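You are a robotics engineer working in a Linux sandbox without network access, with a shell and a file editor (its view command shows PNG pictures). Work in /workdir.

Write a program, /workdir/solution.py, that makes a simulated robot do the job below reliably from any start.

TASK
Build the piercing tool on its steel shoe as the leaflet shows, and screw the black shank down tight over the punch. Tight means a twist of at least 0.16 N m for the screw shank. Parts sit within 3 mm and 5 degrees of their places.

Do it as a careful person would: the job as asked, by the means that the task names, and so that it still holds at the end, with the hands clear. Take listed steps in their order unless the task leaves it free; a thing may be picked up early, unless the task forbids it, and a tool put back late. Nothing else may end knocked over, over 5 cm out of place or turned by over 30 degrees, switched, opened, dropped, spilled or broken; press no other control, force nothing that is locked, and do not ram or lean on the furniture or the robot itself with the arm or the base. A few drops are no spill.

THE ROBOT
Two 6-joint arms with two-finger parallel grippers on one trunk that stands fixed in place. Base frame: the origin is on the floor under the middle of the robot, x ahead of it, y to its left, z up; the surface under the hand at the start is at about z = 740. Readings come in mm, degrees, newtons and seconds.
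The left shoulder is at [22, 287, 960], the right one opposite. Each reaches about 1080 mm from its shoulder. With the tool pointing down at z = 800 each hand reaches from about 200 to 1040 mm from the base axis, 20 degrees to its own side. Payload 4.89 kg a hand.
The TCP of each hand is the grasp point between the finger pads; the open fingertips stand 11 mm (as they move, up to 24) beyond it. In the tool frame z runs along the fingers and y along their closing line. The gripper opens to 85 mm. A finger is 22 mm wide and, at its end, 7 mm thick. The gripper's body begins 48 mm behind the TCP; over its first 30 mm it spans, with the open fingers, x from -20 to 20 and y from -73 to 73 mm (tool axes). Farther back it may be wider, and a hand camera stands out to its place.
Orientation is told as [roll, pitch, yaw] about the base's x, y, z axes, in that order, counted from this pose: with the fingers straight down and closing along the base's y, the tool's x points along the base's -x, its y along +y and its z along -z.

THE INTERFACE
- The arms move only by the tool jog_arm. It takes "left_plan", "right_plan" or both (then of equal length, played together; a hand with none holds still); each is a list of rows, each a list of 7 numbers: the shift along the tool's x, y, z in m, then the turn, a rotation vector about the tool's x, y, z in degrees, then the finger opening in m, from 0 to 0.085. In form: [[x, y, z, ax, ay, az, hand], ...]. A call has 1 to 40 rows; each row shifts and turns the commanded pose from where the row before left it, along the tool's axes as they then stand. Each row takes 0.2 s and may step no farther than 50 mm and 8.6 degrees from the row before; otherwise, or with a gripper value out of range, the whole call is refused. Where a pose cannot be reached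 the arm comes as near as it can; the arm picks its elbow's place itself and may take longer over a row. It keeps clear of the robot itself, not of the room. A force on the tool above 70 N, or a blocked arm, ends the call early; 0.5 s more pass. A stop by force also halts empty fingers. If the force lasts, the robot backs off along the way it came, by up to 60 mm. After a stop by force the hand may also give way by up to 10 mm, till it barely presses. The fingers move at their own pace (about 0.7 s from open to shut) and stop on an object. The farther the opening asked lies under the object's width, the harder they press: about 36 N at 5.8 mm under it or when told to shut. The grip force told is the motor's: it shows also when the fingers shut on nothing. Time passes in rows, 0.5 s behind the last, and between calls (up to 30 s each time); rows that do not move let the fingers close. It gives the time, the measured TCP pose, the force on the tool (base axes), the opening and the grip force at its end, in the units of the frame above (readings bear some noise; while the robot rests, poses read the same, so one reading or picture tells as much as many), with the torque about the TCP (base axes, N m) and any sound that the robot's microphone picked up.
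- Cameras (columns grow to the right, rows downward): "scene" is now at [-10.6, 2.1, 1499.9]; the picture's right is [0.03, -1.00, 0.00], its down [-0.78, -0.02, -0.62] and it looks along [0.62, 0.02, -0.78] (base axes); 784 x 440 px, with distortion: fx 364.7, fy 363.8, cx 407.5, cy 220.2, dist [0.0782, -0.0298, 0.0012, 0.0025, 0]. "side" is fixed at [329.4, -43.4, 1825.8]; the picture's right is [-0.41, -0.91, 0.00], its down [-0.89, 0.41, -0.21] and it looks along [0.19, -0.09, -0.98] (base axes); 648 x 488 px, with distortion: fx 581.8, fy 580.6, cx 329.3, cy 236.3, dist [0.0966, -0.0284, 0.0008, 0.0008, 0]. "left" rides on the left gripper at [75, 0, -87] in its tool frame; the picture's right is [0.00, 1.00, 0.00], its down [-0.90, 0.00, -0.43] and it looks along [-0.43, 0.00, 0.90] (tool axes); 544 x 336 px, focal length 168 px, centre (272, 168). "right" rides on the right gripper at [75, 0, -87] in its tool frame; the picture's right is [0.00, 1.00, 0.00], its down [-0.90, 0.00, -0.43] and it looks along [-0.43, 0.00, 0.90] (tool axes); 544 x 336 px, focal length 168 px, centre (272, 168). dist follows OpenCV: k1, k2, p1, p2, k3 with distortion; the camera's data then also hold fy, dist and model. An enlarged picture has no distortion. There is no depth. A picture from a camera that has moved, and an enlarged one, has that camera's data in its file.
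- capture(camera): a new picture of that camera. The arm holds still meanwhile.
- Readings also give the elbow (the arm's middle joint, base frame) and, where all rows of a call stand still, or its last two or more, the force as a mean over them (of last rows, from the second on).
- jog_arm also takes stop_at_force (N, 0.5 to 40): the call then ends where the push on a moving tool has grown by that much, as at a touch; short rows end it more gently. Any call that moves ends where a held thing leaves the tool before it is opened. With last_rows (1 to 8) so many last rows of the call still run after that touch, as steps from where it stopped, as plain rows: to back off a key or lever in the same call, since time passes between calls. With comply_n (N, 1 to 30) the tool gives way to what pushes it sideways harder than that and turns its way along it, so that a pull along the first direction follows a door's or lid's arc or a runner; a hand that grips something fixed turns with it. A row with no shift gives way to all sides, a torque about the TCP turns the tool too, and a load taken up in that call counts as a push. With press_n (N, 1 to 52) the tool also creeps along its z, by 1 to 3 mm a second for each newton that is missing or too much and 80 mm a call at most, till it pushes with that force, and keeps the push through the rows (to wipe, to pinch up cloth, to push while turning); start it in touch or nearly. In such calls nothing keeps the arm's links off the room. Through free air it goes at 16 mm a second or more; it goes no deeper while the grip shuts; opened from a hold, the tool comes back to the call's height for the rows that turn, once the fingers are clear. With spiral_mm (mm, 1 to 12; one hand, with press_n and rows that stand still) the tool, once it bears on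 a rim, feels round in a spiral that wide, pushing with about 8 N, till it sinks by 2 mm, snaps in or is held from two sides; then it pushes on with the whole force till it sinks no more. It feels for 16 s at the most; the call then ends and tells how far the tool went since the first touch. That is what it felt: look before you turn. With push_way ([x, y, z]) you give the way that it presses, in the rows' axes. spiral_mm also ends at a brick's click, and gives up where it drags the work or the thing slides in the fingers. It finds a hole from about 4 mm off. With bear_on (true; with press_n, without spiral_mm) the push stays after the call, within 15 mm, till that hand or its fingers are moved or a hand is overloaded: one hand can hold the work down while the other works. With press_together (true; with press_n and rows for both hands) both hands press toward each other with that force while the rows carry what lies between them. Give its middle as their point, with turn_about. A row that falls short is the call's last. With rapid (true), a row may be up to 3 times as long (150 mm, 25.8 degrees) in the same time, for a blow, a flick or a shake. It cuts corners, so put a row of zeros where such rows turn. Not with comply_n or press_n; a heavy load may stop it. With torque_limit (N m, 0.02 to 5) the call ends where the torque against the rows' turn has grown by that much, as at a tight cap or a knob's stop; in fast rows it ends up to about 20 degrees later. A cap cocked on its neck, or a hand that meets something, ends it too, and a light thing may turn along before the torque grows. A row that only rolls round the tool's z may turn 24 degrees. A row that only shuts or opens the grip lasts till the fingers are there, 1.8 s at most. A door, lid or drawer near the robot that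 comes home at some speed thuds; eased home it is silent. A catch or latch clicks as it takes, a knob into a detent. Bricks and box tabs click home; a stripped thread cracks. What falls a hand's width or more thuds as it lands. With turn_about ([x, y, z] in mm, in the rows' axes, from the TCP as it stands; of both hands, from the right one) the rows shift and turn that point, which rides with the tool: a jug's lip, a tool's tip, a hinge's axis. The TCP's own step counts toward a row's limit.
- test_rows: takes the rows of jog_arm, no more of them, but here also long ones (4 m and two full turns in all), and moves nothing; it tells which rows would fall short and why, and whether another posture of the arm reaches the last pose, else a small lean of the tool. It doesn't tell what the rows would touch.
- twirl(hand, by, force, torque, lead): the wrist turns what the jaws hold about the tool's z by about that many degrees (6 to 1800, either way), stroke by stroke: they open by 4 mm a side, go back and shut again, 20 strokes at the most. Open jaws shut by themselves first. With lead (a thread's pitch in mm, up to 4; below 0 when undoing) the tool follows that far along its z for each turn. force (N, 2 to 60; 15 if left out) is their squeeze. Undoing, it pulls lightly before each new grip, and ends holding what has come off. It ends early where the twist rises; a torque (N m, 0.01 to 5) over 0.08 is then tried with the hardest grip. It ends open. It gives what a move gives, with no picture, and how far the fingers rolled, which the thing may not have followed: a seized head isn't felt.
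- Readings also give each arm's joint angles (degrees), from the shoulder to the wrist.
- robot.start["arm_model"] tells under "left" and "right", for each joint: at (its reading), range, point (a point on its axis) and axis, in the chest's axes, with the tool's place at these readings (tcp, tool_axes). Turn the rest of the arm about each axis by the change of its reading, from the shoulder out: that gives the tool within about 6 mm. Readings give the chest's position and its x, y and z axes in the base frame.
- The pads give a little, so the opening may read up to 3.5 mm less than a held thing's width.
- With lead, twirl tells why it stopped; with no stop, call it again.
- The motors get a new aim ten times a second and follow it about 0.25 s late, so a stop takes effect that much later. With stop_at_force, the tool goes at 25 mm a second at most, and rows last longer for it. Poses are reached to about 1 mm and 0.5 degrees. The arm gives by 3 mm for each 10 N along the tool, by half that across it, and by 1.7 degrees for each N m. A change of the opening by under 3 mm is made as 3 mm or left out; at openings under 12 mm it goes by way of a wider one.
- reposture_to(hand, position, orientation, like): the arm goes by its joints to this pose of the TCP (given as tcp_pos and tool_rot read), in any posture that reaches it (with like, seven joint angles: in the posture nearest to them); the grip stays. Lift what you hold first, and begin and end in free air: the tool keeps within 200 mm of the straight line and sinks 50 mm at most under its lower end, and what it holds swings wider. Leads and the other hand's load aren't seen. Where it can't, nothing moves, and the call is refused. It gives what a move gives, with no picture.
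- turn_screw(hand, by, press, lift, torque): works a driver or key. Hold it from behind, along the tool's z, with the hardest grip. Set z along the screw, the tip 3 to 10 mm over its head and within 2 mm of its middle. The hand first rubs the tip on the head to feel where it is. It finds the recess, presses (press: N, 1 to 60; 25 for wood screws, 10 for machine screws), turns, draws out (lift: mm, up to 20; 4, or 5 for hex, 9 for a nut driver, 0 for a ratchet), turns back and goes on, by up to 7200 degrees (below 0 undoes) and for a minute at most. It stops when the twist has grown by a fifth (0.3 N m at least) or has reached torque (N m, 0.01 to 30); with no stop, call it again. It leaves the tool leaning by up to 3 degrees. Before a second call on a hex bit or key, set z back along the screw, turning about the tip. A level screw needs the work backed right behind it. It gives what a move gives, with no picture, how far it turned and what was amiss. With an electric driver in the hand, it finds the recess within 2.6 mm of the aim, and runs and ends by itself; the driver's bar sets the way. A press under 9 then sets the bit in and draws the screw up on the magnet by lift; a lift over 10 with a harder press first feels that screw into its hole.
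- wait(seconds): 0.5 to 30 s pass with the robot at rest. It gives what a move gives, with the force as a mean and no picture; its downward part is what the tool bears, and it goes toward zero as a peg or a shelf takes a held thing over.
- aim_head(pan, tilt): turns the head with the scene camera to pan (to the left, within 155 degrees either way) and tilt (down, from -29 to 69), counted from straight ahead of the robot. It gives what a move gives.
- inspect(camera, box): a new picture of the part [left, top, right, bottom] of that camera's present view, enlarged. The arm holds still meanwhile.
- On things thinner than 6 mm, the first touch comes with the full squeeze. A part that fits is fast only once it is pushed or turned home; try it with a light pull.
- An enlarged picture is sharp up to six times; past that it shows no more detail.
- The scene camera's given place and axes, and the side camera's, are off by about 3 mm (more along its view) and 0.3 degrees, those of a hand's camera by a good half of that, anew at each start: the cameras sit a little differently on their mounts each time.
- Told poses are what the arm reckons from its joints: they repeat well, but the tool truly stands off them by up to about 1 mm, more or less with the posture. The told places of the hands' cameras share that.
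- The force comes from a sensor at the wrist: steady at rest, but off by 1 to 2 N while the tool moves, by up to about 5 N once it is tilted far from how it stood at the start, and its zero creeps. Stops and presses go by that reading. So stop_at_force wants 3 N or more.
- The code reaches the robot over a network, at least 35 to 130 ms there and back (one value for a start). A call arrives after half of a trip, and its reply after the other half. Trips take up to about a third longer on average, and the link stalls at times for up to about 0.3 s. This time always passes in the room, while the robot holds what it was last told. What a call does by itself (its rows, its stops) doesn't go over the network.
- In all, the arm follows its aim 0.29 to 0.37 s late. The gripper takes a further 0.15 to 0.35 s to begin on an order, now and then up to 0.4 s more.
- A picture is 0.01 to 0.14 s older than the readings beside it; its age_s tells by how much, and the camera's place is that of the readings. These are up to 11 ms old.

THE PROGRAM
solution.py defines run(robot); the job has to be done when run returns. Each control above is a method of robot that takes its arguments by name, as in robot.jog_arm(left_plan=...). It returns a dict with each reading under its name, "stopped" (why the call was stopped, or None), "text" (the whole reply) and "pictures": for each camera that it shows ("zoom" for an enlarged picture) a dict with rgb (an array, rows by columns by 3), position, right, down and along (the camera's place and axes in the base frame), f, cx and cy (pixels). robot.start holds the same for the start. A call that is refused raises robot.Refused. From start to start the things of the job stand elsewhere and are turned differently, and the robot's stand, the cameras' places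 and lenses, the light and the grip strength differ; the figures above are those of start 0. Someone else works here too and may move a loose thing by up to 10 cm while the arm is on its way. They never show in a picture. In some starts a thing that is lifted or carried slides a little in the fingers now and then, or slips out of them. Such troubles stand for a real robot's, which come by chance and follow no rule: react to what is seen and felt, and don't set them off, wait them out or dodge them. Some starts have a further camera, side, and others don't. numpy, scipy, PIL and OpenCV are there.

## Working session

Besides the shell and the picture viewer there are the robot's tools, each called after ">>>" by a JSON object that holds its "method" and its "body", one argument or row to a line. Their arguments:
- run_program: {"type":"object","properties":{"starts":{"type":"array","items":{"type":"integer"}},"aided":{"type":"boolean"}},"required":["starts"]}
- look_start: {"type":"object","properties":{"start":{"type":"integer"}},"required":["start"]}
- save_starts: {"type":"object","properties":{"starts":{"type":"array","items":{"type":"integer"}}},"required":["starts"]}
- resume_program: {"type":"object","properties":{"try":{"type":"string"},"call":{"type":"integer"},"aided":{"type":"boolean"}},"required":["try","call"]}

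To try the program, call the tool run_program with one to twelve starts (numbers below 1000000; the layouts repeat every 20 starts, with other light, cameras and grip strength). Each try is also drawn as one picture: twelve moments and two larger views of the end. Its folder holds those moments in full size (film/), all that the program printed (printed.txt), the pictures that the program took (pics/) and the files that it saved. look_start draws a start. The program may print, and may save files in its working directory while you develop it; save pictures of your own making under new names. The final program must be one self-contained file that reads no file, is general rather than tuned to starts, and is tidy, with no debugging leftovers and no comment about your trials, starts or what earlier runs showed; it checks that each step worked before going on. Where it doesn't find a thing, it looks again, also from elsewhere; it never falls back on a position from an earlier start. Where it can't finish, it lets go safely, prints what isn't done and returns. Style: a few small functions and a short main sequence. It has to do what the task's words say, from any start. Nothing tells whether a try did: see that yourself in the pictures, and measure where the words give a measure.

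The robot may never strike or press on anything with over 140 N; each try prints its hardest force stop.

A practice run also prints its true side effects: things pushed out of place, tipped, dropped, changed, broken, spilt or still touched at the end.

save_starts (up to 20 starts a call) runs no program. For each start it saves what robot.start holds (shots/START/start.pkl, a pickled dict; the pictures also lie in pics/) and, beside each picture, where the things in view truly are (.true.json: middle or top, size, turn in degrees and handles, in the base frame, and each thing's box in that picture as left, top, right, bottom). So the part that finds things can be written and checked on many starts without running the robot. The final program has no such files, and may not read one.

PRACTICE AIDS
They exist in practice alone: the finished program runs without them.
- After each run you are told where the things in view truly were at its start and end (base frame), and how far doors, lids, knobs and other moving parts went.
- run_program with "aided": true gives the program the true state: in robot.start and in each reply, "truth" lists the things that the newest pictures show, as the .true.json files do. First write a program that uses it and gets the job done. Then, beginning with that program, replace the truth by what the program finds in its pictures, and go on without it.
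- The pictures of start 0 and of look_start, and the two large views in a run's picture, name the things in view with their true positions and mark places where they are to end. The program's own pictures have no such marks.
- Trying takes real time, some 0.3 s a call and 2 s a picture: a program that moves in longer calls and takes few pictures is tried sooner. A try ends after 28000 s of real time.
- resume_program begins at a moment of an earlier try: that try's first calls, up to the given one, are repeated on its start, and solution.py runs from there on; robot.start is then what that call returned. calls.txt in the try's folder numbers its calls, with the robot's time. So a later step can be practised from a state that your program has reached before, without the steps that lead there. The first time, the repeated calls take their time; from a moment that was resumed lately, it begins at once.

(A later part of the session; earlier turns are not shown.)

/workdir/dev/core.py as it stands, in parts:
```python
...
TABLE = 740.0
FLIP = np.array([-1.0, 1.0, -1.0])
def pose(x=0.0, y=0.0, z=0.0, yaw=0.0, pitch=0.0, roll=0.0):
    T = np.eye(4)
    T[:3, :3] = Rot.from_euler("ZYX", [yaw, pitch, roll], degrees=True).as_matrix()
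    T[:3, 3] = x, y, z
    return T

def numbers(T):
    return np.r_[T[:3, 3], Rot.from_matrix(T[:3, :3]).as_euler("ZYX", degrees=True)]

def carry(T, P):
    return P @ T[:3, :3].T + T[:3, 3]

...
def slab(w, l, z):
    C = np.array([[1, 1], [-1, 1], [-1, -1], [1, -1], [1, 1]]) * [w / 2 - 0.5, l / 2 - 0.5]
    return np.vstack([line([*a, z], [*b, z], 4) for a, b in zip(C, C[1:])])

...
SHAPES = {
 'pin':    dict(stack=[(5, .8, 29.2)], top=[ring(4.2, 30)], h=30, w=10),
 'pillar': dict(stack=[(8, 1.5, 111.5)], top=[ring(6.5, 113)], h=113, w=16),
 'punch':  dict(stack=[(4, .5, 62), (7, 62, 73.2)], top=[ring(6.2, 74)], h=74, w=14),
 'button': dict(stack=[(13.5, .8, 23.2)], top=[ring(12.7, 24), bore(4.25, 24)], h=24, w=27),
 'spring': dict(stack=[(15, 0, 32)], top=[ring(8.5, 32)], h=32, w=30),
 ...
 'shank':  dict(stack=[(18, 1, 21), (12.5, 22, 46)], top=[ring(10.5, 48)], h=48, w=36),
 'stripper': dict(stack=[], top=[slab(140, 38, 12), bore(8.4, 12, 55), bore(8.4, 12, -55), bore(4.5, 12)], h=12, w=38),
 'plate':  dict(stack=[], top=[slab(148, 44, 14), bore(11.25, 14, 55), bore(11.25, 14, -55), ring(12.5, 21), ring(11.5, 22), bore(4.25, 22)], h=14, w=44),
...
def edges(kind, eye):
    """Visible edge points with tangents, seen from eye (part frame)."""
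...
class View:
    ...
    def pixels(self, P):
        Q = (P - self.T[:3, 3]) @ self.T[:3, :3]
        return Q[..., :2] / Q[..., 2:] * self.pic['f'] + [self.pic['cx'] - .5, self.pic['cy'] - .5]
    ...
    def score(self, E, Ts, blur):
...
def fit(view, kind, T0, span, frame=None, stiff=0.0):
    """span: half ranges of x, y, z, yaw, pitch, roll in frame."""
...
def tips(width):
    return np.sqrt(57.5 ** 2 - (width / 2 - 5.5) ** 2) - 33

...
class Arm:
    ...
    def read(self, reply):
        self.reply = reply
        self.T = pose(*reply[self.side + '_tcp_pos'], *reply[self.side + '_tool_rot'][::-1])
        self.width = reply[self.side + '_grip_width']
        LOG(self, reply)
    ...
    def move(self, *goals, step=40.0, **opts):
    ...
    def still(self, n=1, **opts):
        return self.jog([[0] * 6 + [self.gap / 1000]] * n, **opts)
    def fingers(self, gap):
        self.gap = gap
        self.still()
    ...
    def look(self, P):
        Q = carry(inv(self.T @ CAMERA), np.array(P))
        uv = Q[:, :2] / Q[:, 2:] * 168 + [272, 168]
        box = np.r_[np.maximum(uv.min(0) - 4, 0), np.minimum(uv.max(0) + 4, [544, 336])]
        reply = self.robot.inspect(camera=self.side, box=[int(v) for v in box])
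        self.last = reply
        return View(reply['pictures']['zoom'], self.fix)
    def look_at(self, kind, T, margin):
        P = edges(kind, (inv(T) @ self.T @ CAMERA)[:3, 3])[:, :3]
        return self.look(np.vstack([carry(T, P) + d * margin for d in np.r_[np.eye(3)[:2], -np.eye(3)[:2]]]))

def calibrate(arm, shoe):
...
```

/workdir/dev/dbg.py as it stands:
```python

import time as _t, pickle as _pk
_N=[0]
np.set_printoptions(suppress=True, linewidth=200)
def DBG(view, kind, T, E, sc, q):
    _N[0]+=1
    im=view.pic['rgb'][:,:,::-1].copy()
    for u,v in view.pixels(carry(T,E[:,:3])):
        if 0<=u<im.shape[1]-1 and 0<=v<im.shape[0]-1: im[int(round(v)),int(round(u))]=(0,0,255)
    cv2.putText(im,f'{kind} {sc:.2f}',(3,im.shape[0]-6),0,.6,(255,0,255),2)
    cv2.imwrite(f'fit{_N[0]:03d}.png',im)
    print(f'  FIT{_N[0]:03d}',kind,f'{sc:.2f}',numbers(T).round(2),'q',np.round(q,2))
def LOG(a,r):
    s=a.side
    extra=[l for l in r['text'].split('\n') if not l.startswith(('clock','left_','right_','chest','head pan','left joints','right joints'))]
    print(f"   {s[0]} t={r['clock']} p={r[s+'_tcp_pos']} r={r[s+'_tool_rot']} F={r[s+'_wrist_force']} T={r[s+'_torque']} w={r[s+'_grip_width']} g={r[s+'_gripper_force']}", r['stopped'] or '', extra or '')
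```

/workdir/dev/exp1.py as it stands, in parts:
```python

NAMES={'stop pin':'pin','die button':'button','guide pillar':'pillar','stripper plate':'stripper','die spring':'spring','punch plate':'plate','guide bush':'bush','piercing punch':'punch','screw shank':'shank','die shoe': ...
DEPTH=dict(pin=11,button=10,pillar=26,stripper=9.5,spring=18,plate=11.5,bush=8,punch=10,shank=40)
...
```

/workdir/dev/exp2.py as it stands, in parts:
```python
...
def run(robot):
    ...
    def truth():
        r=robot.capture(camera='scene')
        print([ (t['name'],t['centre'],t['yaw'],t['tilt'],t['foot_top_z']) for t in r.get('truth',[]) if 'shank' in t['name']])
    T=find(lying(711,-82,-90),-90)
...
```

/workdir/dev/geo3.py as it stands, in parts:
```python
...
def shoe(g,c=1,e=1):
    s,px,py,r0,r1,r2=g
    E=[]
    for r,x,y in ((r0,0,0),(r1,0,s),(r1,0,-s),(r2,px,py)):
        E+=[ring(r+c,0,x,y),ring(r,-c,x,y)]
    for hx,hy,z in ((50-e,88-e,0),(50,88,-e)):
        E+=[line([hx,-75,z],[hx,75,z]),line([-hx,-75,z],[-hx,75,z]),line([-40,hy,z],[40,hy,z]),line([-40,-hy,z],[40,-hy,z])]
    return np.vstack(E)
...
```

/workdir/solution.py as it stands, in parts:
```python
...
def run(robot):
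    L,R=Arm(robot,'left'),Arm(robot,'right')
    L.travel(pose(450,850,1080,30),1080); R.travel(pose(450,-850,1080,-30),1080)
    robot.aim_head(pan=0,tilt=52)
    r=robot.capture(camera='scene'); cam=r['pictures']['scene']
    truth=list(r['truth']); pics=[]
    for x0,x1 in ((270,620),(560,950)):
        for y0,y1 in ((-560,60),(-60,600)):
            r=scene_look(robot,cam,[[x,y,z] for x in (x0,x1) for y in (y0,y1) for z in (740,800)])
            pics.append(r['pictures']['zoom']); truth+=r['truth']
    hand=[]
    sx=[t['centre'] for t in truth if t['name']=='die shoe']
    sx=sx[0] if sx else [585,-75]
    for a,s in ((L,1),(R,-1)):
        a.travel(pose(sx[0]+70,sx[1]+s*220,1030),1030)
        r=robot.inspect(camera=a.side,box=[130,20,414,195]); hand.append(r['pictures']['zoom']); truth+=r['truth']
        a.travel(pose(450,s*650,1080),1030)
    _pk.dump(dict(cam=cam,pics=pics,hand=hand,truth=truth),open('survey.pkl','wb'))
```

View /workdir/pics/a.png

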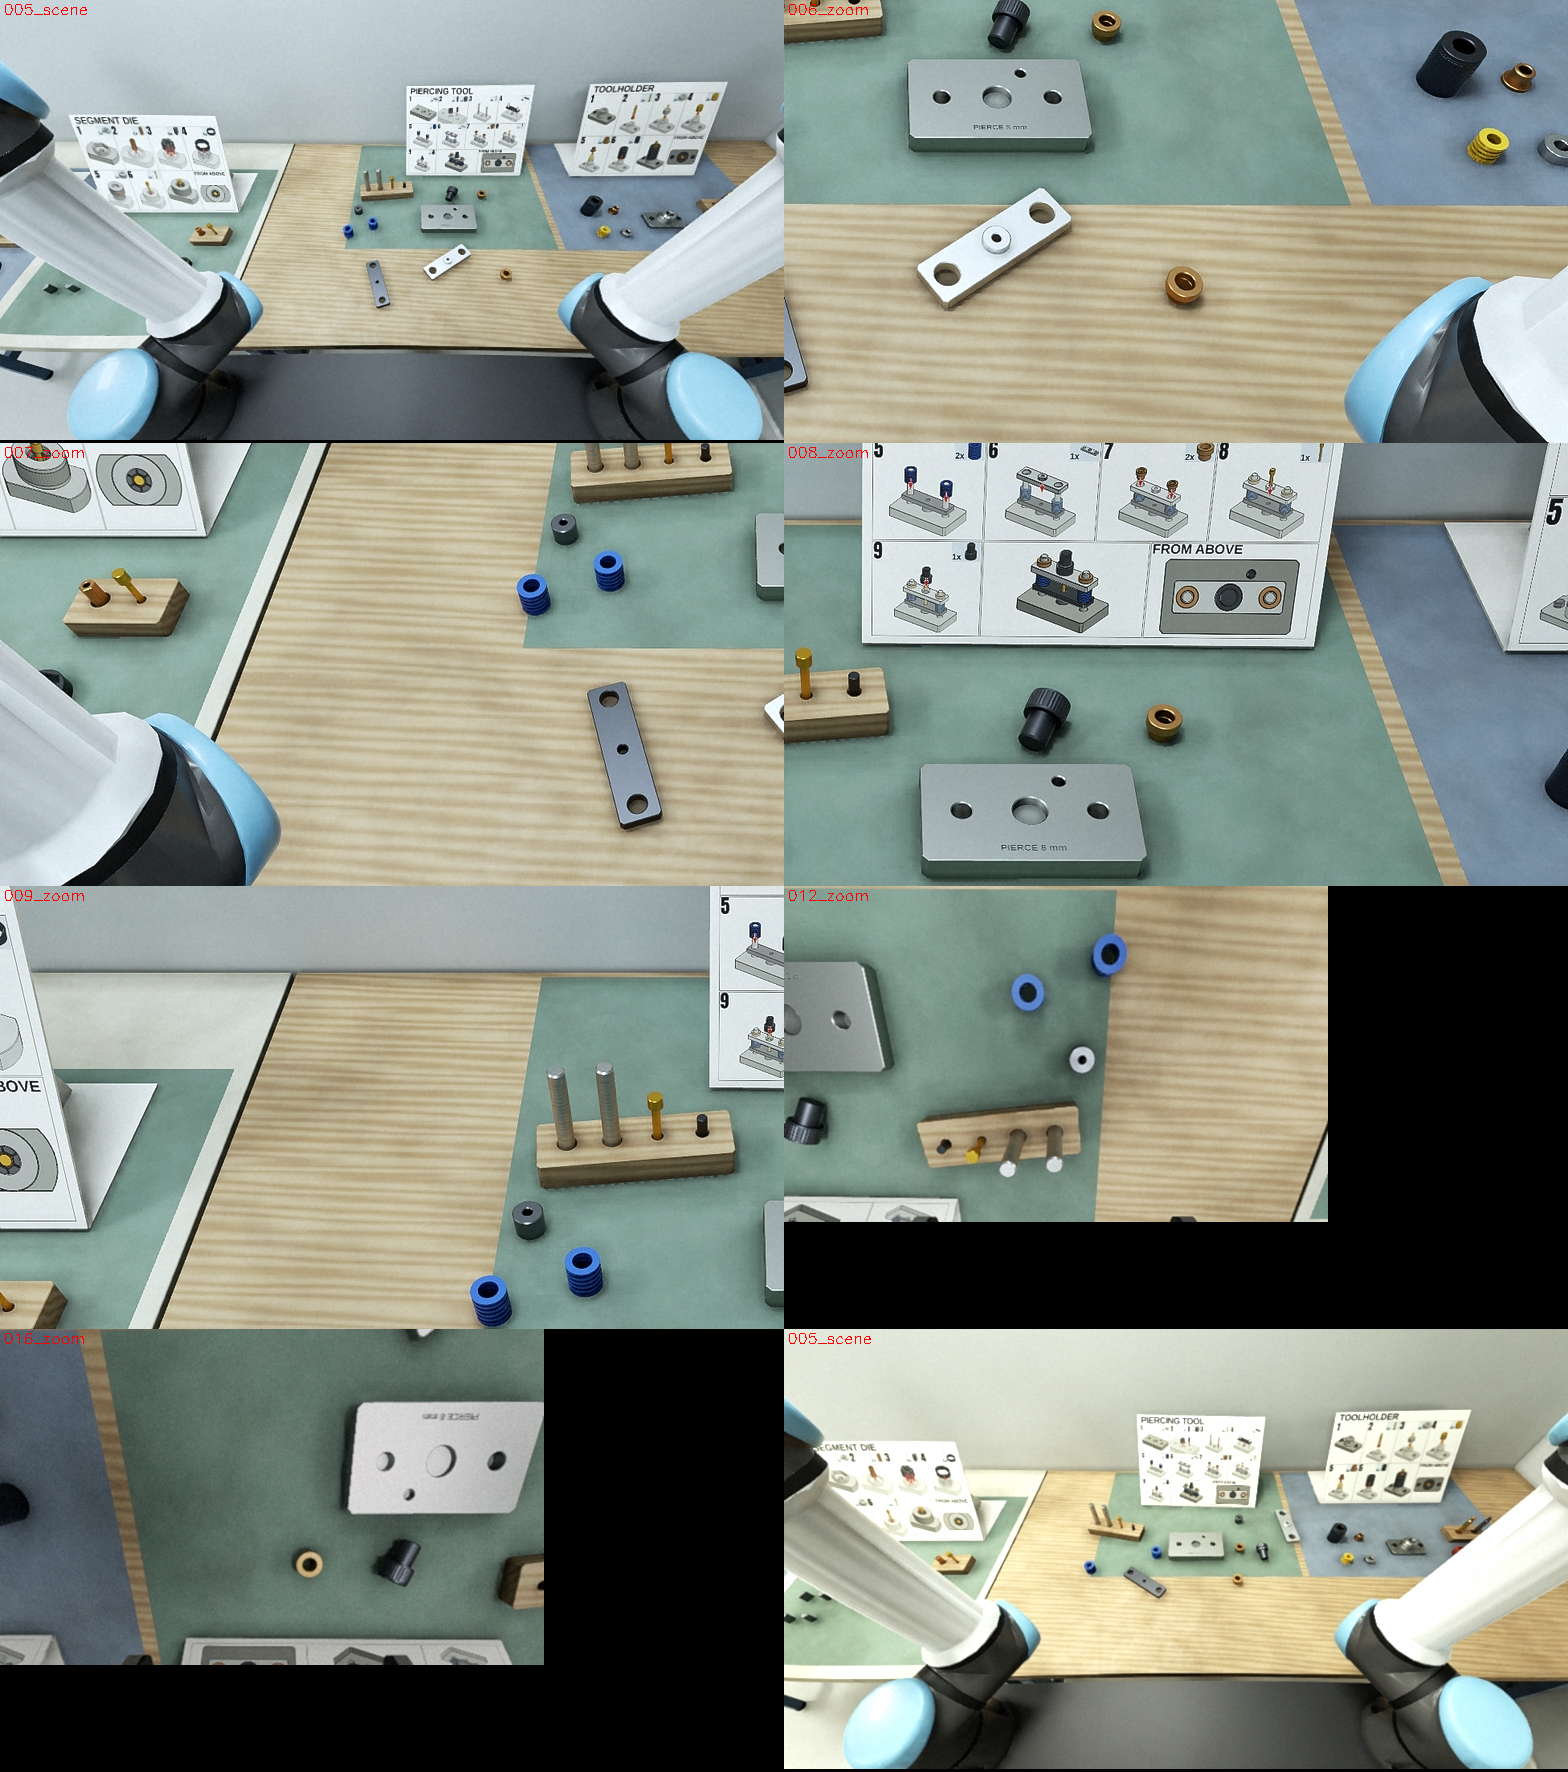

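```bash
cd /workdir; cat > dev/exp4.py <<'E'

NAMES={'stop pin':'pin','die button':'button','guide pillar':'pillar','stripper plate':'stripper','die spring':'spring','punch plate':'plate','guide bush':'bush','piercing punch':'punch','screw shank':'shank','die shoe':'shoe','pillar block':'block'}
SHAPES['block']=dict(stack=[],top=[slab(182,56,30)],h=30,w=56)
DEPTH=dict(pin=11,button=10,pillar=26,stripper=9.5,spring=18,plate=11.5,bush=8,punch=10,shank=40)
STEPS=[('pin',31,-26,11,25),('button',0,0,15,25),('pillar',0,-55,5,25),('pillar',0,55,5,25),('stripper',0,0,39,118),
       ('spring',0,-55,51,118),('spring',0,55,51,118),('plate',0,0,83,118),('bush',0,-55,84,118),('bush',0,55,84,118),('punch',0,0,43,105),('shank',0,0,103.4,117)]
def wrap(a,m=180): return (a+m)%(2*m)-m
def lying(x,y,yaw): return pose(x,y,TABLE+17,yaw,102.1)@pose(z=-24)
class Thing:
    def __init__(s,kind,T): s.kind,s.T=kind,T
    def points(s): return carry(s.T,edges(s.kind,inv(s.T)[:3,:3]@[0,0,1e4])[:,:3])
    @property
    def mid(s): return carry(s.T,[0,0,SHAPES[s.kind]['h']/2])
def clearance(H,gap,P):
    x,y,z=carry(inv(H),P).T; g,t=gap/2,tips(gap)
    boxes=[(0,11,g,g+7.5,-t-1),(0,11,g,g+15,8-t),(0,20,g,g+31,35-t),(0,45,0,73,45),(-72,28,0,30,50)]
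    return min(np.hypot(np.maximum(abs(x-xc)-hx,0),np.maximum(0,np.maximum(y0-abs(y),abs(y)-y1)))[z>zb].min(initial=99) for xc,hx,y0,y1,zb in boxes)
class Cell:
    def __init__(s,robot):
        s.robot=robot; s.arms=[Arm(robot,'left'),Arm(robot,'right')]; s.active=None; s.built=[]; s.loose=[]; s.n=0
        for a,sg in zip(s.arms,(1,-1)):
            a.sign=sg; a.base=np.array([60,420*sg]); a.shoe=None; a.move(pose(450,sg*850,1080,sg*30))
        robot.aim_head(pan=0,tilt=52); s.cam=robot.capture(camera='scene')['pictures']['scene']
    def park(s):
        a=s.active
        if a:
            H=a.T.copy(); H[2,3]=max(H[2,3],920); n=numbers(H)
            a.move(H,pose(500,a.sign*450,1060),pose(450,a.sign*850,1080,a.sign*30))
        s.active=None
    def use(s,a):
        if a is not s.active:
            s.park(); s.active=a
            a.move(pose(500,a.sign*450,1060))
        if a.shoe is None: calibrate(a,s.built[0].T)
    def survey(s):
        s.park(); truth=[]; pics=[]
        v=View(s.cam)
        for x0,x1 in ((250,640),(540,950)):
            for y0,y1 in ((-560,100),(-100,600)):
                uv=v.pixels(np.array([[x,y,z] for x in (x0,x1) for y in (y0,y1) for z in (740,800)],float))
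                box=np.r_[np.maximum(uv.min(0),0),np.minimum(uv.max(0),[784,440])]
                r=s.robot.inspect(camera='scene',box=[int(b) for b in box]); pics.append(r['pictures']['zoom']); truth+=r['truth']
        truth=list({(t['name'],tuple(t['centre'])):t for t in truth}.values())
        s.n+=1; _pk.dump(dict(pics=pics,truth=truth),open(f'survey{s.n}.pkl','wb'))
        s.loose=[]
        for t in truth:
            k=NAMES.get(t['name'])
            if not k: continue
            th=Thing(k,pose(*t['centre'][:2],t['foot_top_z'][0],wrap(t['yaw'],90)))
            if k=='shank' and t['tilt']>90: th.T=None; th.T=max((lying(*t['centre'][:2],y) for y in range(0,360,10)),key=lambda T:max(View(p).score(edges(k,(inv(T)@View(p).T)[:3,3]),T,2.) for p in pics[:0]) if 0 else -abs(wrap(np.degrees(np.arctan2(T[1,2],T[0,2]))-t['yaw'])))
            elif t['tilt']>20: print('TROUBLE tipped',t); continue
            if k=='shoe': continue
            if not any(b.kind==k and norm(b.mid-th.mid)<8 for b in s.built): s.loose.append(th)
        if not s.built:
            c=[t['centre'] for t in truth if t['name']=='die shoe'] or [[t['centre'][0]-40,t['centre'][1]+460] for t in truth if t['name']=='barrel nut']
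            s.built=[Thing('shoe',pose(*c[0][:2],TABLE))]
    def points(s,but=None): return np.vstack([t.points() for t in s.built+s.loose if t is not but])
    def travel(s,goal,part=None,held=None):
        a=s.active; P=s.points(part)
        way=np.linspace(numbers(a.T),numbers(goal),int(norm((a.T-goal)[:2,3])/40)+2)
        low=25 if held is None else max(25,-carry(inv(pose(*a.T[:3,3])),Thing(part.kind,a.T@held).points())[:,2].min())
        need=np.array([P[norm(P[:,:2]-w[:2],axis=1)<140,2].max(initial=TABLE+10) for w in way])+15+low
        need=np.maximum(need,way[:,2])
        way[:,2]=np.minimum(np.maximum.accumulate(need),np.maximum.accumulate(need[::-1])[::-1])
        first=numbers(a.T); first[2]=way[0,2]
        return a.move(*[pose(*w) for w in way],goal,step=45)
    def roomy(s,T,offset,yaws,gap,part):
        a=s.active; d=T[:2,3]-a.base; az=np.degrees(np.arctan2(d[1],d[0]))
        want=az if norm(d)>850 else 0
        yaws=sorted((y for y in yaws if abs(y-az)<145 and abs(y)<135),key=lambda y:abs(y-want))
        P=s.points(part)
        y=max(yaws,key=lambda y:min(10,clearance(pose(*T[:3,3],y)@offset,gap,P)))
        print('  yaw',round(y),'clear',round(clearance(pose(*T[:3,3],y)@offset,gap,P),1),'dist',round(norm(d)))
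        return pose(*T[:3,3],y)
def rel_truth(a,kind,T):
    out=[]
    for t in a.last.get('truth',[]):
        if NAMES.get(t['name'])==kind:
            d=(inv(a.T)[:3,:3]@(np.array(t['centre'])-Thing(kind,T).mid)).round(1)
            if norm(d)<130: out.append((d,t['tilt'],t['yaw']))
    return out
def heading(T): return np.degrees(np.arctan2(T[1,2],T[0,2]))
def pick(c,part,lean=0):
    a=c.active; k=part.kind; s=SHAPES[k]; gap=s['w']+14
    flat=not s['stack']; lies=part.T[2,2]<.5
    def plan():
        T=part.T
        if lies:
            if lean: return pose(*carry(T,[0,0,16]),wrap(heading(T)+180),lean)@pose(z=tips(36)-10)
            p=carry(T,[0,0,13]); return c.roomy(pose(p[0],p[1],TABLE+8+tips(36)),pose(),heading(T)+np.array([-360,-180,0,180,360]),gap,part)
        off=pose(z=s['h']-DEPTH[k],pitch=lean)@pose(z=tips(s['w']))
        return c.roomy(T,off,numbers(T)[3]+np.array([-180,0,180]) if flat else np.arange(-135,136,15),gap,part)@off
    H=plan(); a.gap=gap
    up=part.points()[:,2].max()+50-H[2,3]
    c.travel(pose(z=up)@H)
    T,sc=fit(a.look_at(k,part.T,14),k,part.T,(9,9,0,10 if lies else 4*flat,0,0),frame=pose(*part.mid))
    rt=rel_truth(a,k,T); print('  pick err',rt)
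    if sc<.6 or not any(norm(r[0])<3 for r in rt): print('TROUBLE not there',k,sc); return None
    part.T=T; H=plan()
    a.move(pose(z=up-22)@H)
    if not a.move(H,step=5,stop_at_force=8):
        print('TROUBLE bump',k); a.move(pose(z=up)@a.T); return None
    a.fingers(0)
    if abs(a.width-s['w'])>2:
        print('TROUBLE width',k,a.width); a.fingers(gap); a.move(pose(z=up)@a.T); return None
    held=inv(a.T)@T
    if not lies:
        n=numbers(inv(a.T)@pose(*T[:3,3],numbers(H)[3])); held=pose(n[0],0,n[2],0,n[4],0)
    a.move(pose(z=30)@a.T,step=10)
    if abs(a.width-s['w'])>2: print('TROUBLE lost on lift',k); return None
    return held
def inhand(a,k,held):
    v=a.look_at(k,a.T@held,10); T0=a.T@held
    s0=v.score(edges(k,(inv(T0)@v.T)[:3,3]),T0,1.)
    T,sc=fit(v,k,T0,(6,1,6,0,6,0),frame=a.T@pose(z=-15),stiff=.01)
    rt=rel_truth(a,k,T0)
    print('  inhand',k,f's0={s0:.2f} sc={sc:.2f}',(numbers(inv(a.T)@T)-numbers(held)).round(1),'truth-pred',rt)
    if not any(norm(r[0])<1.8 for r in rt): print('TROUBLE slid',k)
    return inv(a.T)@T if sc-s0>.25 else held
def lower(a,H,force=6):
    a.move(pose(z=-3)@H,step=2,stop_at_force=force)
    return a.T[2,3]-H[2,3]
def settle(a,G,held):
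    for _ in range(4):
        d=G[:3,3]-(a.T@held)[:3,3]
        if norm(d[:2])<.6: break
        a.move(pose(*d*.8)@a.T)
def insert(c,part,held,step):
    a=c.active; k,x,y,z,entry=step; s=SHAPES[k]; gap=s['w']+12
    S=a.shoe@pose(x,y,z)
    G=c.roomy(S,inv(held),numbers(S)[3]+np.array([-90,90]) if not s['stack'] else np.arange(-135,136,15),gap,part)
    over=pose(z=entry+5-z)@G
    c.travel(over@inv(held),part,held)
    if abs(a.width-s['w'])>2: print('TROUBLE lost on way',k); return False
    new=inhand(a,k,held)
    if new is not held: held=new; a.move(over@inv(held))
    settle(a,over,held)
    left=lower(a,pose(*(over[:3,3]-(a.T@held)[:3,3])*[0,0,1])@pose(z=z-entry-5)@a.T)
    print('  left',round(left,1))
    if abs(a.width-s['w'])>2: print('TROUBLE lost lowering',k); return False
    if left>2:
        print('TROUBLE blocked',k,left)
        a.still(5,press_n=10,spiral_mm=4,push_way=(a.T[2,:3]*-FLIP).tolist())
        left=(a.T@held)[2,3]-G[2,3]; print('  left',round(left,1))
    if k=='shank':
        for i in range(3):
            a.read(c.robot.twirl(hand=a.side,by=1400,force=15,torque=.25,lead=2))
            if a.reply['stopped']: break
        G[2,3]=TABLE+97
    a.fingers(gap)
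    a.move(pose(z=DEPTH[k]+18)@a.T,step=12)
    T,sc=fit(a.look_at(k,G,6),k,G,(3,3,3,0,0,0),stiff=.01)
    rt=rel_truth(a,k,G); print('  placed',rt)
    part.T=G; c.loose.remove(part); c.built.append(part)
    return True
def set_down(c,part,held,G):
    a=c.active
    c.travel(pose(z=10)@G@inv(held),part,held)
    if abs(a.width-36)>2: print('TROUBLE lost on way',part.kind); return False
    held=inhand(a,part.kind,held); a.move(pose(z=8)@G@inv(held))
    lower(a,G@inv(held),4)
    a.fingers(SHAPES[part.kind]['w']+14); a.move(a.T@pose(z=50),step=12); a.move(pose(z=30)@a.T)
    part.T=G
    return True
def do_step(c,step):
    k=step[0]
    for attempt in range(8):
        parts=sorted((t for t in c.loose if t.kind==k),key=lambda t:t.mid[1])
        if not parts: print('TROUBLE none',k); c.survey(); return
        part=parts[0]; seat=carry(c.built[0].T,[*step[1:4]])
        a=min(c.arms,key=lambda a:max(norm(part.mid[:2]-a.base),norm(seat[:2]-a.base))-60*(a is c.active))
        c.use(a); ok=False
        print('=====',k,a.side,'t',a.reply['clock'])
        if part.T[2,2]<.5:
            spot=(min(seat[0]-170,470),a.sign*120)
            if norm(part.mid[:2]-spot)>30 or abs(wrap(heading(part.T)+a.sign*90))>20:
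                held=pick(c,part)
                ok=held is not None and set_down(c,part,held,lying(*spot,-a.sign*90))
            else:
                held=pick(c,part,-38)
                ok=held is not None and set_down(c,part,held,pose(*spot,TABLE,heading(part.T)))
        else:
            held=pick(c,part,-12 if norm(seat[:2]-a.base)>880 and k in('pin','pillar','punch','spring') else 0)
            if held is not None and insert(c,part,held,step): return
        if not ok:
            a.fingers(60); c.survey()
def run(robot):
    c=Cell(robot); c.survey()
    for step in STEPS: do_step(c,step)
    c.survey()
    print(' '*1500)
E
cat dev/core.py dev/dbg.py dev/exp4.py > solution.py
```

```text
(no output)
```

>>> {"method": "run_program", "body": {
  "starts": [5,3],
  "aided": true
}}

```text
start 5: the program crashed; ended at 10 s after 8 calls; force stops 0; side effects: none; picture: runs/008_start5/film.png
truly, at the start (base frame, mm): die button middle [660.0, 107.0, 752.0], turned 40.0 degrees; stop pin middle [890.0, 65.0, 775.0], turned -79.0 degrees; stripper plate middle [491.0, -89.0, 746.0], turned -146.0 degrees; guide pillar middle [867.0, 189.0, 802.0], turned -79.0 degrees; die spring middle [609.0, -7.0, 756.0], turned -33.0 degrees; guide bush middle [858.0, -111.0, 751.0], turned -79.0 degrees; guide pillar middle [875.0, 148.0, 802.0], turned -79.0 degrees; die spring middle [724.0, 139.0, 756.0], turned -18.0 degrees; guide bush middle [745.0, -265.0, 751.0], turned 44.0 degrees; punch plate middle [584.0, -257.0, 751.0], turned 61.0 degrees; piercing punch middle [882.0, 107.0, 783.0], turned -79.0 degrees; screw shank middle [626.0, -143.0, 757.0], turned -27.0 degrees; die shoe middle [735.0, -125.0, 753.0], turned -90.0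 degrees
truly, at the end (base frame, mm): die button middle [660.0, 107.0, 752.0], turned 40.0 degrees; stop pin middle [890.0, 65.0, 775.0], turned -79.0 degrees; stripper plate middle [491.0, -89.0, 746.0], turned -146.0 degrees; guide pillar middle [867.0, 189.0, 802.0], turned -79.0 degrees; die spring middle [609.0, -7.0, 756.0], turned -33.0 degrees; guide bush middle [858.0, -111.0, 751.0], turned -79.0 degrees; guide pillar middle [875.0, 148.0, 802.0], turned -79.0 degrees; die spring middle [724.0, 139.0, 756.0], turned -18.0 degrees; guide bush middle [745.0, -265.0, 751.0], turned 44.0 degrees; punch plate middle [584.0, -257.0, 751.0], turned 61.0 degrees; piercing punch middle [882.0, 107.0, 783.0], turned -79.0 degrees; screw shank middle [626.0, -143.0, 757.0], turned -27.0 degrees; flanged casing middle [565.0, 780.0, 757.0], turned -90.0 degrees; clamp ring middle [565.0, 655.0, 748.0], turned -70.0 degrees; scrap tray middle [680.0, -995.0, 754.0], turned -90.0 degrees; core pin middle [665.0, 589.0, 779.0], turned -90.0 degrees
   l t=0.0 p=[518.5, 214.3, 1066.2] r=[0.0, 0.0, 0.0] F=[0.0, 0.0, 0.0] T=[0.0, 0.0, 0.0] w=85.2 g=0.0  
   r t=0.0 p=[571.5, -248.6, 1051.1] r=[0.0, 0.0, 0.0] F=[0.0, 0.0, 0.0] T=[0.0, 0.0, 0.0] w=85.2 g=0.1  
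   l t=4.2 p=[449.3, 850.3, 1081.0] r=[0.0, -0.3, 29.9] F=[0.5, 0.1, -0.1] T=[-0.01, 0.07, -0.01] w=85.2 g=0.1  
   r t=8.4 p=[450.1, -850.5, 1080.1] r=[0.2, 0.0, -29.9] F=[0.7, -0.1, 0.2] T=[0.01, 0.11, -0.01] w=85.2 g=0.1  
Traceback (most recent call last):
  File "solution.py", line 404, in run
    c=Cell(robot); c.survey()
                   ~~~~~~~~^^
  File "solution.py", line 272, in survey
    s.built=[Thing('shoe',pose(*c[0][:2],TABLE))]
                                ~^^^
IndexError: list index out of range

start 3: the program crashed; ended at 11 s after 8 calls; force stops 0; side effects: none; picture: runs/008_start3/film.png
truly, at the start (base frame, mm): die button middle [616.0, 431.0, 752.0], turned -77.0 degrees; stop pin middle [683.0, 141.0, 775.0], turned -97.0 degrees; stripper plate middle [539.0, 257.0, 746.0], turned 111.0 degrees; guide pillar middle [698.0, 266.0, 802.0], turned -97.0 degrees; die spring middle [436.0, 143.0, 756.0], turned -166.0 degrees; guide bush middle [411.0, 16.0, 751.0], turned -101.0 degrees; guide pillar middle [693.0, 224.0, 802.0], turned -97.0 degrees; die spring middle [401.0, 276.0, 756.0], turned 113.0 degrees; guide bush middle [769.0, -216.0, 751.0], turned -75.0 degrees; punch plate middle [623.0, -188.0, 751.0], turned -144.0 degrees; piercing punch middle [688.0, 183.0, 783.0], turned -97.0 degrees; screw shank middle [494.0, 132.0, 757.0], turned 159.0 degrees; die shoe middle [585.0, 75.0, 753.0], turned -90.0 degrees; pillar block middle [690.0, 204.0, 755.0], turned -97.0 degrees; barrel nut middle [625.0, -385.0, 768.0], turned -90.0 degrees; leaflet middle [900.0, 16.0, 873.0], turned -90.0 degrees
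truly, at the end (base frame, mm): die button middle [616.0, 431.0, 752.0], turned -77.0 degrees; stop pin middle [683.0, 141.0, 775.0], turned -97.0 degrees; stripper plate middle [539.0, 257.0, 746.0], turned 111.0 degrees; guide pillar middle [698.0, 266.0, 802.0], turned -97.0 degrees; die spring middle [436.0, 143.0, 756.0], turned -166.0 degrees; guide bush middle [411.0, 16.0, 751.0], turned -101.0 degrees; guide pillar middle [693.0, 224.0, 802.0], turned -97.0 degrees; die spring middle [401.0, 276.0, 756.0], turned 113.0 degrees; guide bush middle [769.0, -216.0, 751.0], turned -75.0 degrees; punch plate middle [623.0, -188.0, 751.0], turned -144.0 degrees; piercing punch middle [688.0, 183.0, 783.0], turned -97.0 degrees; screw shank middle [494.0, 132.0, 757.0], turned 159.0 degrees; core pin middle [515.0, 789.0, 779.0], turned -90.0 degrees; clamp ring middle [415.0, 855.0, 748.0], turned -70.0 degrees; pin block middle [515.0, 810.0, 753.0], turned -90.0 degrees; scrap tray middle [530.0, -795.0, 754.0], turned -90.0 degrees
   l t=0.0 p=[640.3, 406.6, 1040.0] r=[0.0, 0.0, 0.0] F=[0.0, 0.0, 0.0] T=[0.0, 0.0, 0.0] w=85.1 g=0.0  
   r t=0.0 p=[555.2, -78.3, 1004.6] r=[0.0, -0.1, 0.0] F=[0.0, 0.0, 0.0] T=[0.0, 0.0, 0.0] w=85.1 g=0.0  
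   l t=3.6 p=[449.1, 849.7, 1079.9] r=[-0.1, -0.3, 29.9] F=[-0.1, -0.1, 0.2] T=[0.03, -0.02, 0.0] w=85.1 g=0.1  
   r t=8.5 p=[449.1, -850.3, 1080.1] r=[0.0, -0.1, -29.9] F=[0.0, 0.5, -0.2] T=[-0.06, 0.04, -0.03] w=85.1 g=0.1  
Traceback (most recent call last):
  File "solution.py", line 404, in run
    c=Cell(robot); c.survey()
                   ~~~~~~~~^^
  File "solution.py", line 272, in survey
    s.built=[Thing('shoe',pose(*c[0][:2],TABLE))]
                                ~^^^
IndexError: list index out of range
```

```bash
cd /workdir && ls && ls dev runs && cat dev/core.py
```

```text
dev
mont.py
pics
runs
shots
solution.py
start0
tab.py
dev:
base0.py
cal_left.npy
cal_right.npy
calib0.pkl
core.py
dbg.py
exp1.py
exp2.py
exp3.py
exp4.py
geo1.py
geo2.py
geo3.py
geo4.py
util.py

runs:
002_start0
003_start0
004_start0
005_start0
006_start0
007_start20
007_start21
007_start22
008_start3
008_start5
import itertools
import cv2
import numpy as np
from scipy.ndimage import map_coordinates
from scipy.optimize import minimize
from scipy.spatial.transform import Rotation as Rot
from numpy.linalg import inv, norm

TABLE = 740.0
FLIP = np.array([-1.0, 1.0, -1.0])

def pose(x=0.0, y=0.0, z=0.0, yaw=0.0, pitch=0.0, roll=0.0):
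    T = np.eye(4)
    T[:3, :3] = Rot.from_euler("ZYX", [yaw, pitch, roll], degrees=True).as_matrix()
    T[:3, 3] = x, y, z
    return T

def numbers(T):
    return np.r_[T[:3, 3], Rot.from_matrix(T[:3, :3]).as_euler("ZYX", degrees=True)]

def carry(T, P):
    return P @ T[:3, :3].T + T[:3, 3]

def ring(r, z, x=0.0, y=0.0):
    a = np.linspace(0, 2 * np.pi, int(12 + 3 * r), endpoint=False)
    return np.c_[x + r * np.cos(a), y + r * np.sin(a), z + 0 * a, -np.sin(a), np.cos(a), 0 * a]

def line(a, b, gap=3.0):
    d = np.subtract(b, a)
    P = np.linspace(a, b, int(norm(d) / gap) + 4)[1:-1]
    return np.c_[P, np.tile(d / norm(d), (len(P), 1))]

def bore(r, z, x=0.0, y=0.0):
    return np.r_[ring(r + 1, z, x, y), ring(r, z - 1, x, y)]

def slab(w, l, z):
    C = np.array([[1, 1], [-1, 1], [-1, -1], [1, -1], [1, 1]]) * [w / 2 - 0.5, l / 2 - 0.5]
    return np.vstack([line([*a, z], [*b, z], 4) for a, b in zip(C, C[1:])])

# stack: (radius, z0, z1)
SHAPES = {
 'pin':    dict(stack=[(5, .8, 29.2)], top=[ring(4.2, 30)], h=30, w=10),
 'pillar': dict(stack=[(8, 1.5, 111.5)], top=[ring(6.5, 113)], h=113, w=16),
 'punch':  dict(stack=[(4, .5, 62), (7, 62, 73.2)], top=[ring(6.2, 74)], h=74, w=14),
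 'button': dict(stack=[(13.5, .8, 23.2)], top=[ring(12.7, 24), bore(4.25, 24)], h=24, w=27),
 'spring': dict(stack=[(15, 0, 32)], top=[ring(8.5, 32)], h=32, w=30),
 'bush':   dict(stack=[(11, .8, 13), (15, 13, 22.2)], top=[ring(14.2, 23), bore(8.3, 23)], h=23, w=30),
 'shank':  dict(stack=[(18, 1, 21), (12.5, 22, 46)], top=[ring(10.5, 48)], h=48, w=36),
 'stripper': dict(stack=[], top=[slab(140, 38, 12), bore(8.4, 12, 55), bore(8.4, 12, -55), bore(4.5, 12)], h=12, w=38),
 'plate':  dict(stack=[], top=[slab(148, 44, 14), bore(11.25, 14, 55), bore(11.25, 14, -55), ring(12.5, 21), ring(11.5, 22), bore(4.25, 22)], h=14, w=44),
 'shoe':   dict(stack=[], top=[slab(100, 176, 25), bore(13.85, 25), bore(8.25, 25, 0, 55), bore(8.25, 25, 0, -55), bore(5.25, 25, 31, -26)], h=25, w=100),
}

def edges(kind, eye):
    """Visible edge points with tangents, seen from eye (part frame)."""
    s = SHAPES[kind]
    E = list(s['top'])
    for r, z0, z1 in s['stack']:
        E += [ring(r, z0), ring(r, z1)]
        if norm(eye[:2]) > r:
            for sign in (-1, 1):
                a = np.arctan2(eye[1], eye[0]) + sign * np.arccos(r / norm(eye[:2]))
                xy = r * np.cos(a), r * np.sin(a)
                E.append(line([*xy, z0], [*xy, z1], 1.5))
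    E = np.vstack(E)
    d = eye - E[:, :3]
    Q = E[:, :3] + np.arange(1, 60, 1.5)[:, None, None] * d / norm(d, axis=1)[:, None]
    for r, z0, z1 in s['stack']:
        keep = ~((norm(Q[..., :2], axis=2) < r - .1) & (Q[..., 2] > z0) & (Q[..., 2] < z1)).any(0)
        E, Q = E[keep], Q[:, keep]
    return E

class View:
    def __init__(self, pic, fix=np.eye(4)):
        self.pic, self.cache = pic, {}
        self.told = np.eye(4)
        self.told[:3] = np.c_[pic['right'], pic['down'], pic['along'], pic['position']]
        self.T = self.told @ fix
    def pixels(self, P):
        Q = (P - self.T[:3, 3]) @ self.T[:3, :3]
        return Q[..., :2] / Q[..., 2:] * self.pic['f'] + [self.pic['cx'] - .5, self.pic['cy'] - .5]
    def tensor(self, blur):
        if blur not in self.cache:
            im = cv2.GaussianBlur(np.log(self.pic['rgb'].astype(np.float32) + 20), (0, 0), blur)
            gx, gy = (cv2.Sobel(im, -1, *d) * blur / 8 for d in ((1, 0), (0, 1)))
            self.cache[blur] = [(gx * gx).mean(2), (gx * gy).mean(2), (gy * gy).mean(2)]
        return self.cache[blur]
    def score(self, E, Ts, blur):
        R, t = np.swapaxes(Ts[..., :3, :3], -1, -2), Ts[..., None, :3, 3]
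        uv = self.pixels(E[:, :3] @ R + t)
        d = self.pixels((E[:, :3] + .1 * E[:, 3:]) @ R + t) - uv
        u, v = np.moveaxis(d / norm(d, axis=-1, keepdims=True), -1, 0)
        a, b, c = (map_coordinates(j, [uv[..., 1], uv[..., 0]], order=1) for j in self.tensor(blur))
        across = np.maximum(a * v * v - 2 * b * u * v + c * u * u, 0)
        along = np.maximum(a + c - across, 0)
        return (np.log1p(np.sqrt(across) / .02) - np.log1p(np.sqrt(along) / .02)).mean(-1)

def fit(view, kind, T0, span, frame=None, stiff=0.0):
    """span: half ranges of x, y, z, yaw, pitch, roll in frame."""
    frame = T0 if frame is None else frame
    span = np.array(span, float); free = np.flatnonzero(span)
    rest = inv(frame) @ T0
    def moved(q):
        q = np.atleast_2d(q)
        n = np.zeros((len(q), 6)); n[:, free] = q
        D = np.tile(np.eye(4), (len(q), 1, 1))
        D[:, :3, :3] = Rot.from_euler('ZYX', n[:, 3:], degrees=True).as_matrix(); D[:, :3, 3] = n[:, :3]
        return frame @ D @ rest
    E = edges(kind, (inv(T0) @ view.T)[:3, 3])
    grid = np.array(list(itertools.product(*[np.arange(-(s // 1.5), s // 1.5 + 1) * 1.5 for s in span[free]])))
    px = view.pic['f'] / norm(T0[:3, 3] - view.T[:3, 3])
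    b0 = round(max(1., .6 * px), 1)
    q = grid[np.argmax(view.score(E[::2], moved(grid), b0))]
    for blur in (b0, round(max(1., b0 / 2), 1), 1.0):
        E = edges(kind, (inv(moved(q)[0]) @ view.T)[:3, 3])
        def cost(q):
            Q = q + np.r_[np.zeros((1, len(q))), np.eye(len(q)) * .02, -np.eye(len(q)) * .02]
            c = stiff * np.log1p(Q ** 2).sum(1) - view.score(E, moved(Q), blur)
            return c[0], (c[1:len(q) + 1] - c[len(q) + 1:]) / .04
        q = minimize(cost, q, jac=True, method='L-BFGS-B', options=dict(maxiter=30)).x
    T = moved(q)[0]
    sc = float(view.score(E, T, 1.0))
    DBG(view, kind, T, E, sc, q)
    return T, sc

def tips(width):
    return np.sqrt(57.5 ** 2 - (width / 2 - 5.5) ** 2) - 33

CAMERA = np.array([[0, .903, .429, -75], [1, 0, 0, 0], [0, .429, -.903, 87], [0, 0, 0, 1]])

class Arm:
    def __init__(self, robot, side):
        self.robot, self.side, self.fix, self.gap = robot, side, np.eye(4), 85.0
        self.read(robot.start)
    def read(self, reply):
        self.reply = reply
        self.T = pose(*reply[self.side + '_tcp_pos'], *reply[self.side + '_tool_rot'][::-1])
        self.width = reply[self.side + '_grip_width']
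        LOG(self, reply)
    def jog(self, rows, **opts):
        self.read(self.robot.jog_arm(**{self.side + '_plan': rows}, **opts))
        return self.reply['stopped']
    def move(self, *goals, step=40.0, **opts):
        rows, T = [], self.T
        for goal in goals:
            a, b = numbers(T), numbers(goal)
            n = int(max(norm((b - a)[:3]) / step, norm((b - a)[3:]) / 7)) + 1
            for q in np.linspace(a, b, n + 1)[1:]:
                D, T = inv(T) @ pose(*q), pose(*q)
                rows.append([*(D[:3, 3] * FLIP / 1000), *(Rot.from_matrix(D[:3, :3]).as_rotvec(degrees=True) * FLIP), self.gap / 1000])
        rows.append([0] * 6 + [self.gap / 1000])
        rows = np.array(rows).tolist()
        for i in range(0, len(rows), 40):
            if self.jog(rows[i:i + 40], **opts):
                return False
        return True
    def settle(self, goal):
        for _ in range(4):
            d = numbers(inv(goal) @ self.T)
            if norm(d[:2]) < .25 and abs(d[2]) < 1 and norm(d[3:]) < .25: break
            self.move(goal)
    def still(self, n=1, **opts):
        return self.jog([[0] * 6 + [self.gap / 1000]] * n, **opts)
    def fingers(self, gap):
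        self.gap = gap
        self.still()
    def travel(self, goal, z):
        a, b = self.T.copy(), goal.copy()
        a[2, 3], b[2, 3] = max(z, a[2, 3]), max(z, b[2, 3])
        return self.move(a, b, goal)
    def look(self, P):
        Q = carry(inv(self.T @ CAMERA), np.array(P))
        uv = Q[:, :2] / Q[:, 2:] * 168 + [272, 168]
        box = np.r_[np.maximum(uv.min(0) - 4, 0), np.minimum(uv.max(0) + 4, [544, 336])]
        reply = self.robot.inspect(camera=self.side, box=[int(v) for v in box])
        self.last = reply
        return View(reply['pictures']['zoom'], self.fix)
    def look_at(self, kind, T, margin):
        P = edges(kind, (inv(T) @ self.T @ CAMERA)[:3, 3])[:, :3]
        return self.look(np.vstack([carry(T, P) + d * margin for d in np.r_[np.eye(3)[:2], -np.eye(3)[:2]]]))

def calibrate(arm, shoe):
    views = []
    for x, y, z, yaw in ((0, 0, 130, 0), (0, -25, 80, -80), (0, 25, 80, 80)):
        arm.travel(shoe @ pose(x, y, z, yaw), 900)
        views.append(arm.look_at('shoe', shoe, 10))
        if len(views) == 1:
            shoe, sc = fit(views[0], 'shoe', shoe, (12, 12, 0, 3, 0, 0))
    E = edges('shoe', np.array([0, 0, 500.]))
    def cost(q, blur):
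        for v in views: v.T = v.told @ pose(*q[:3], *q[3:6] / 3)
        T = shoe @ pose(q[6], q[7], 0, q[8])
        return .002 * q[:3] @ q[:3] + .02 * q[3:6] @ q[3:6] - sum(v.score(E, T, blur) for v in views)
    q = np.zeros(9)
    for blur in (6., 3., 1.5, 1.):
        r = minimize(cost, q, args=(blur,), method='L-BFGS-B', options=dict(eps=.01, maxiter=40)); q = r.x
    arm.fix = pose(*q[:3], *q[3:6] / 3)
    arm.shoe = shoe @ pose(q[6], q[7], 0, q[8])
    print('CAL', arm.side, q.round(2), numbers(arm.shoe).round(2), r.fun)
    for v in views: DBG(v, 'shoe', arm.shoe, E, v.score(E, arm.shoe, 1.), q)
```

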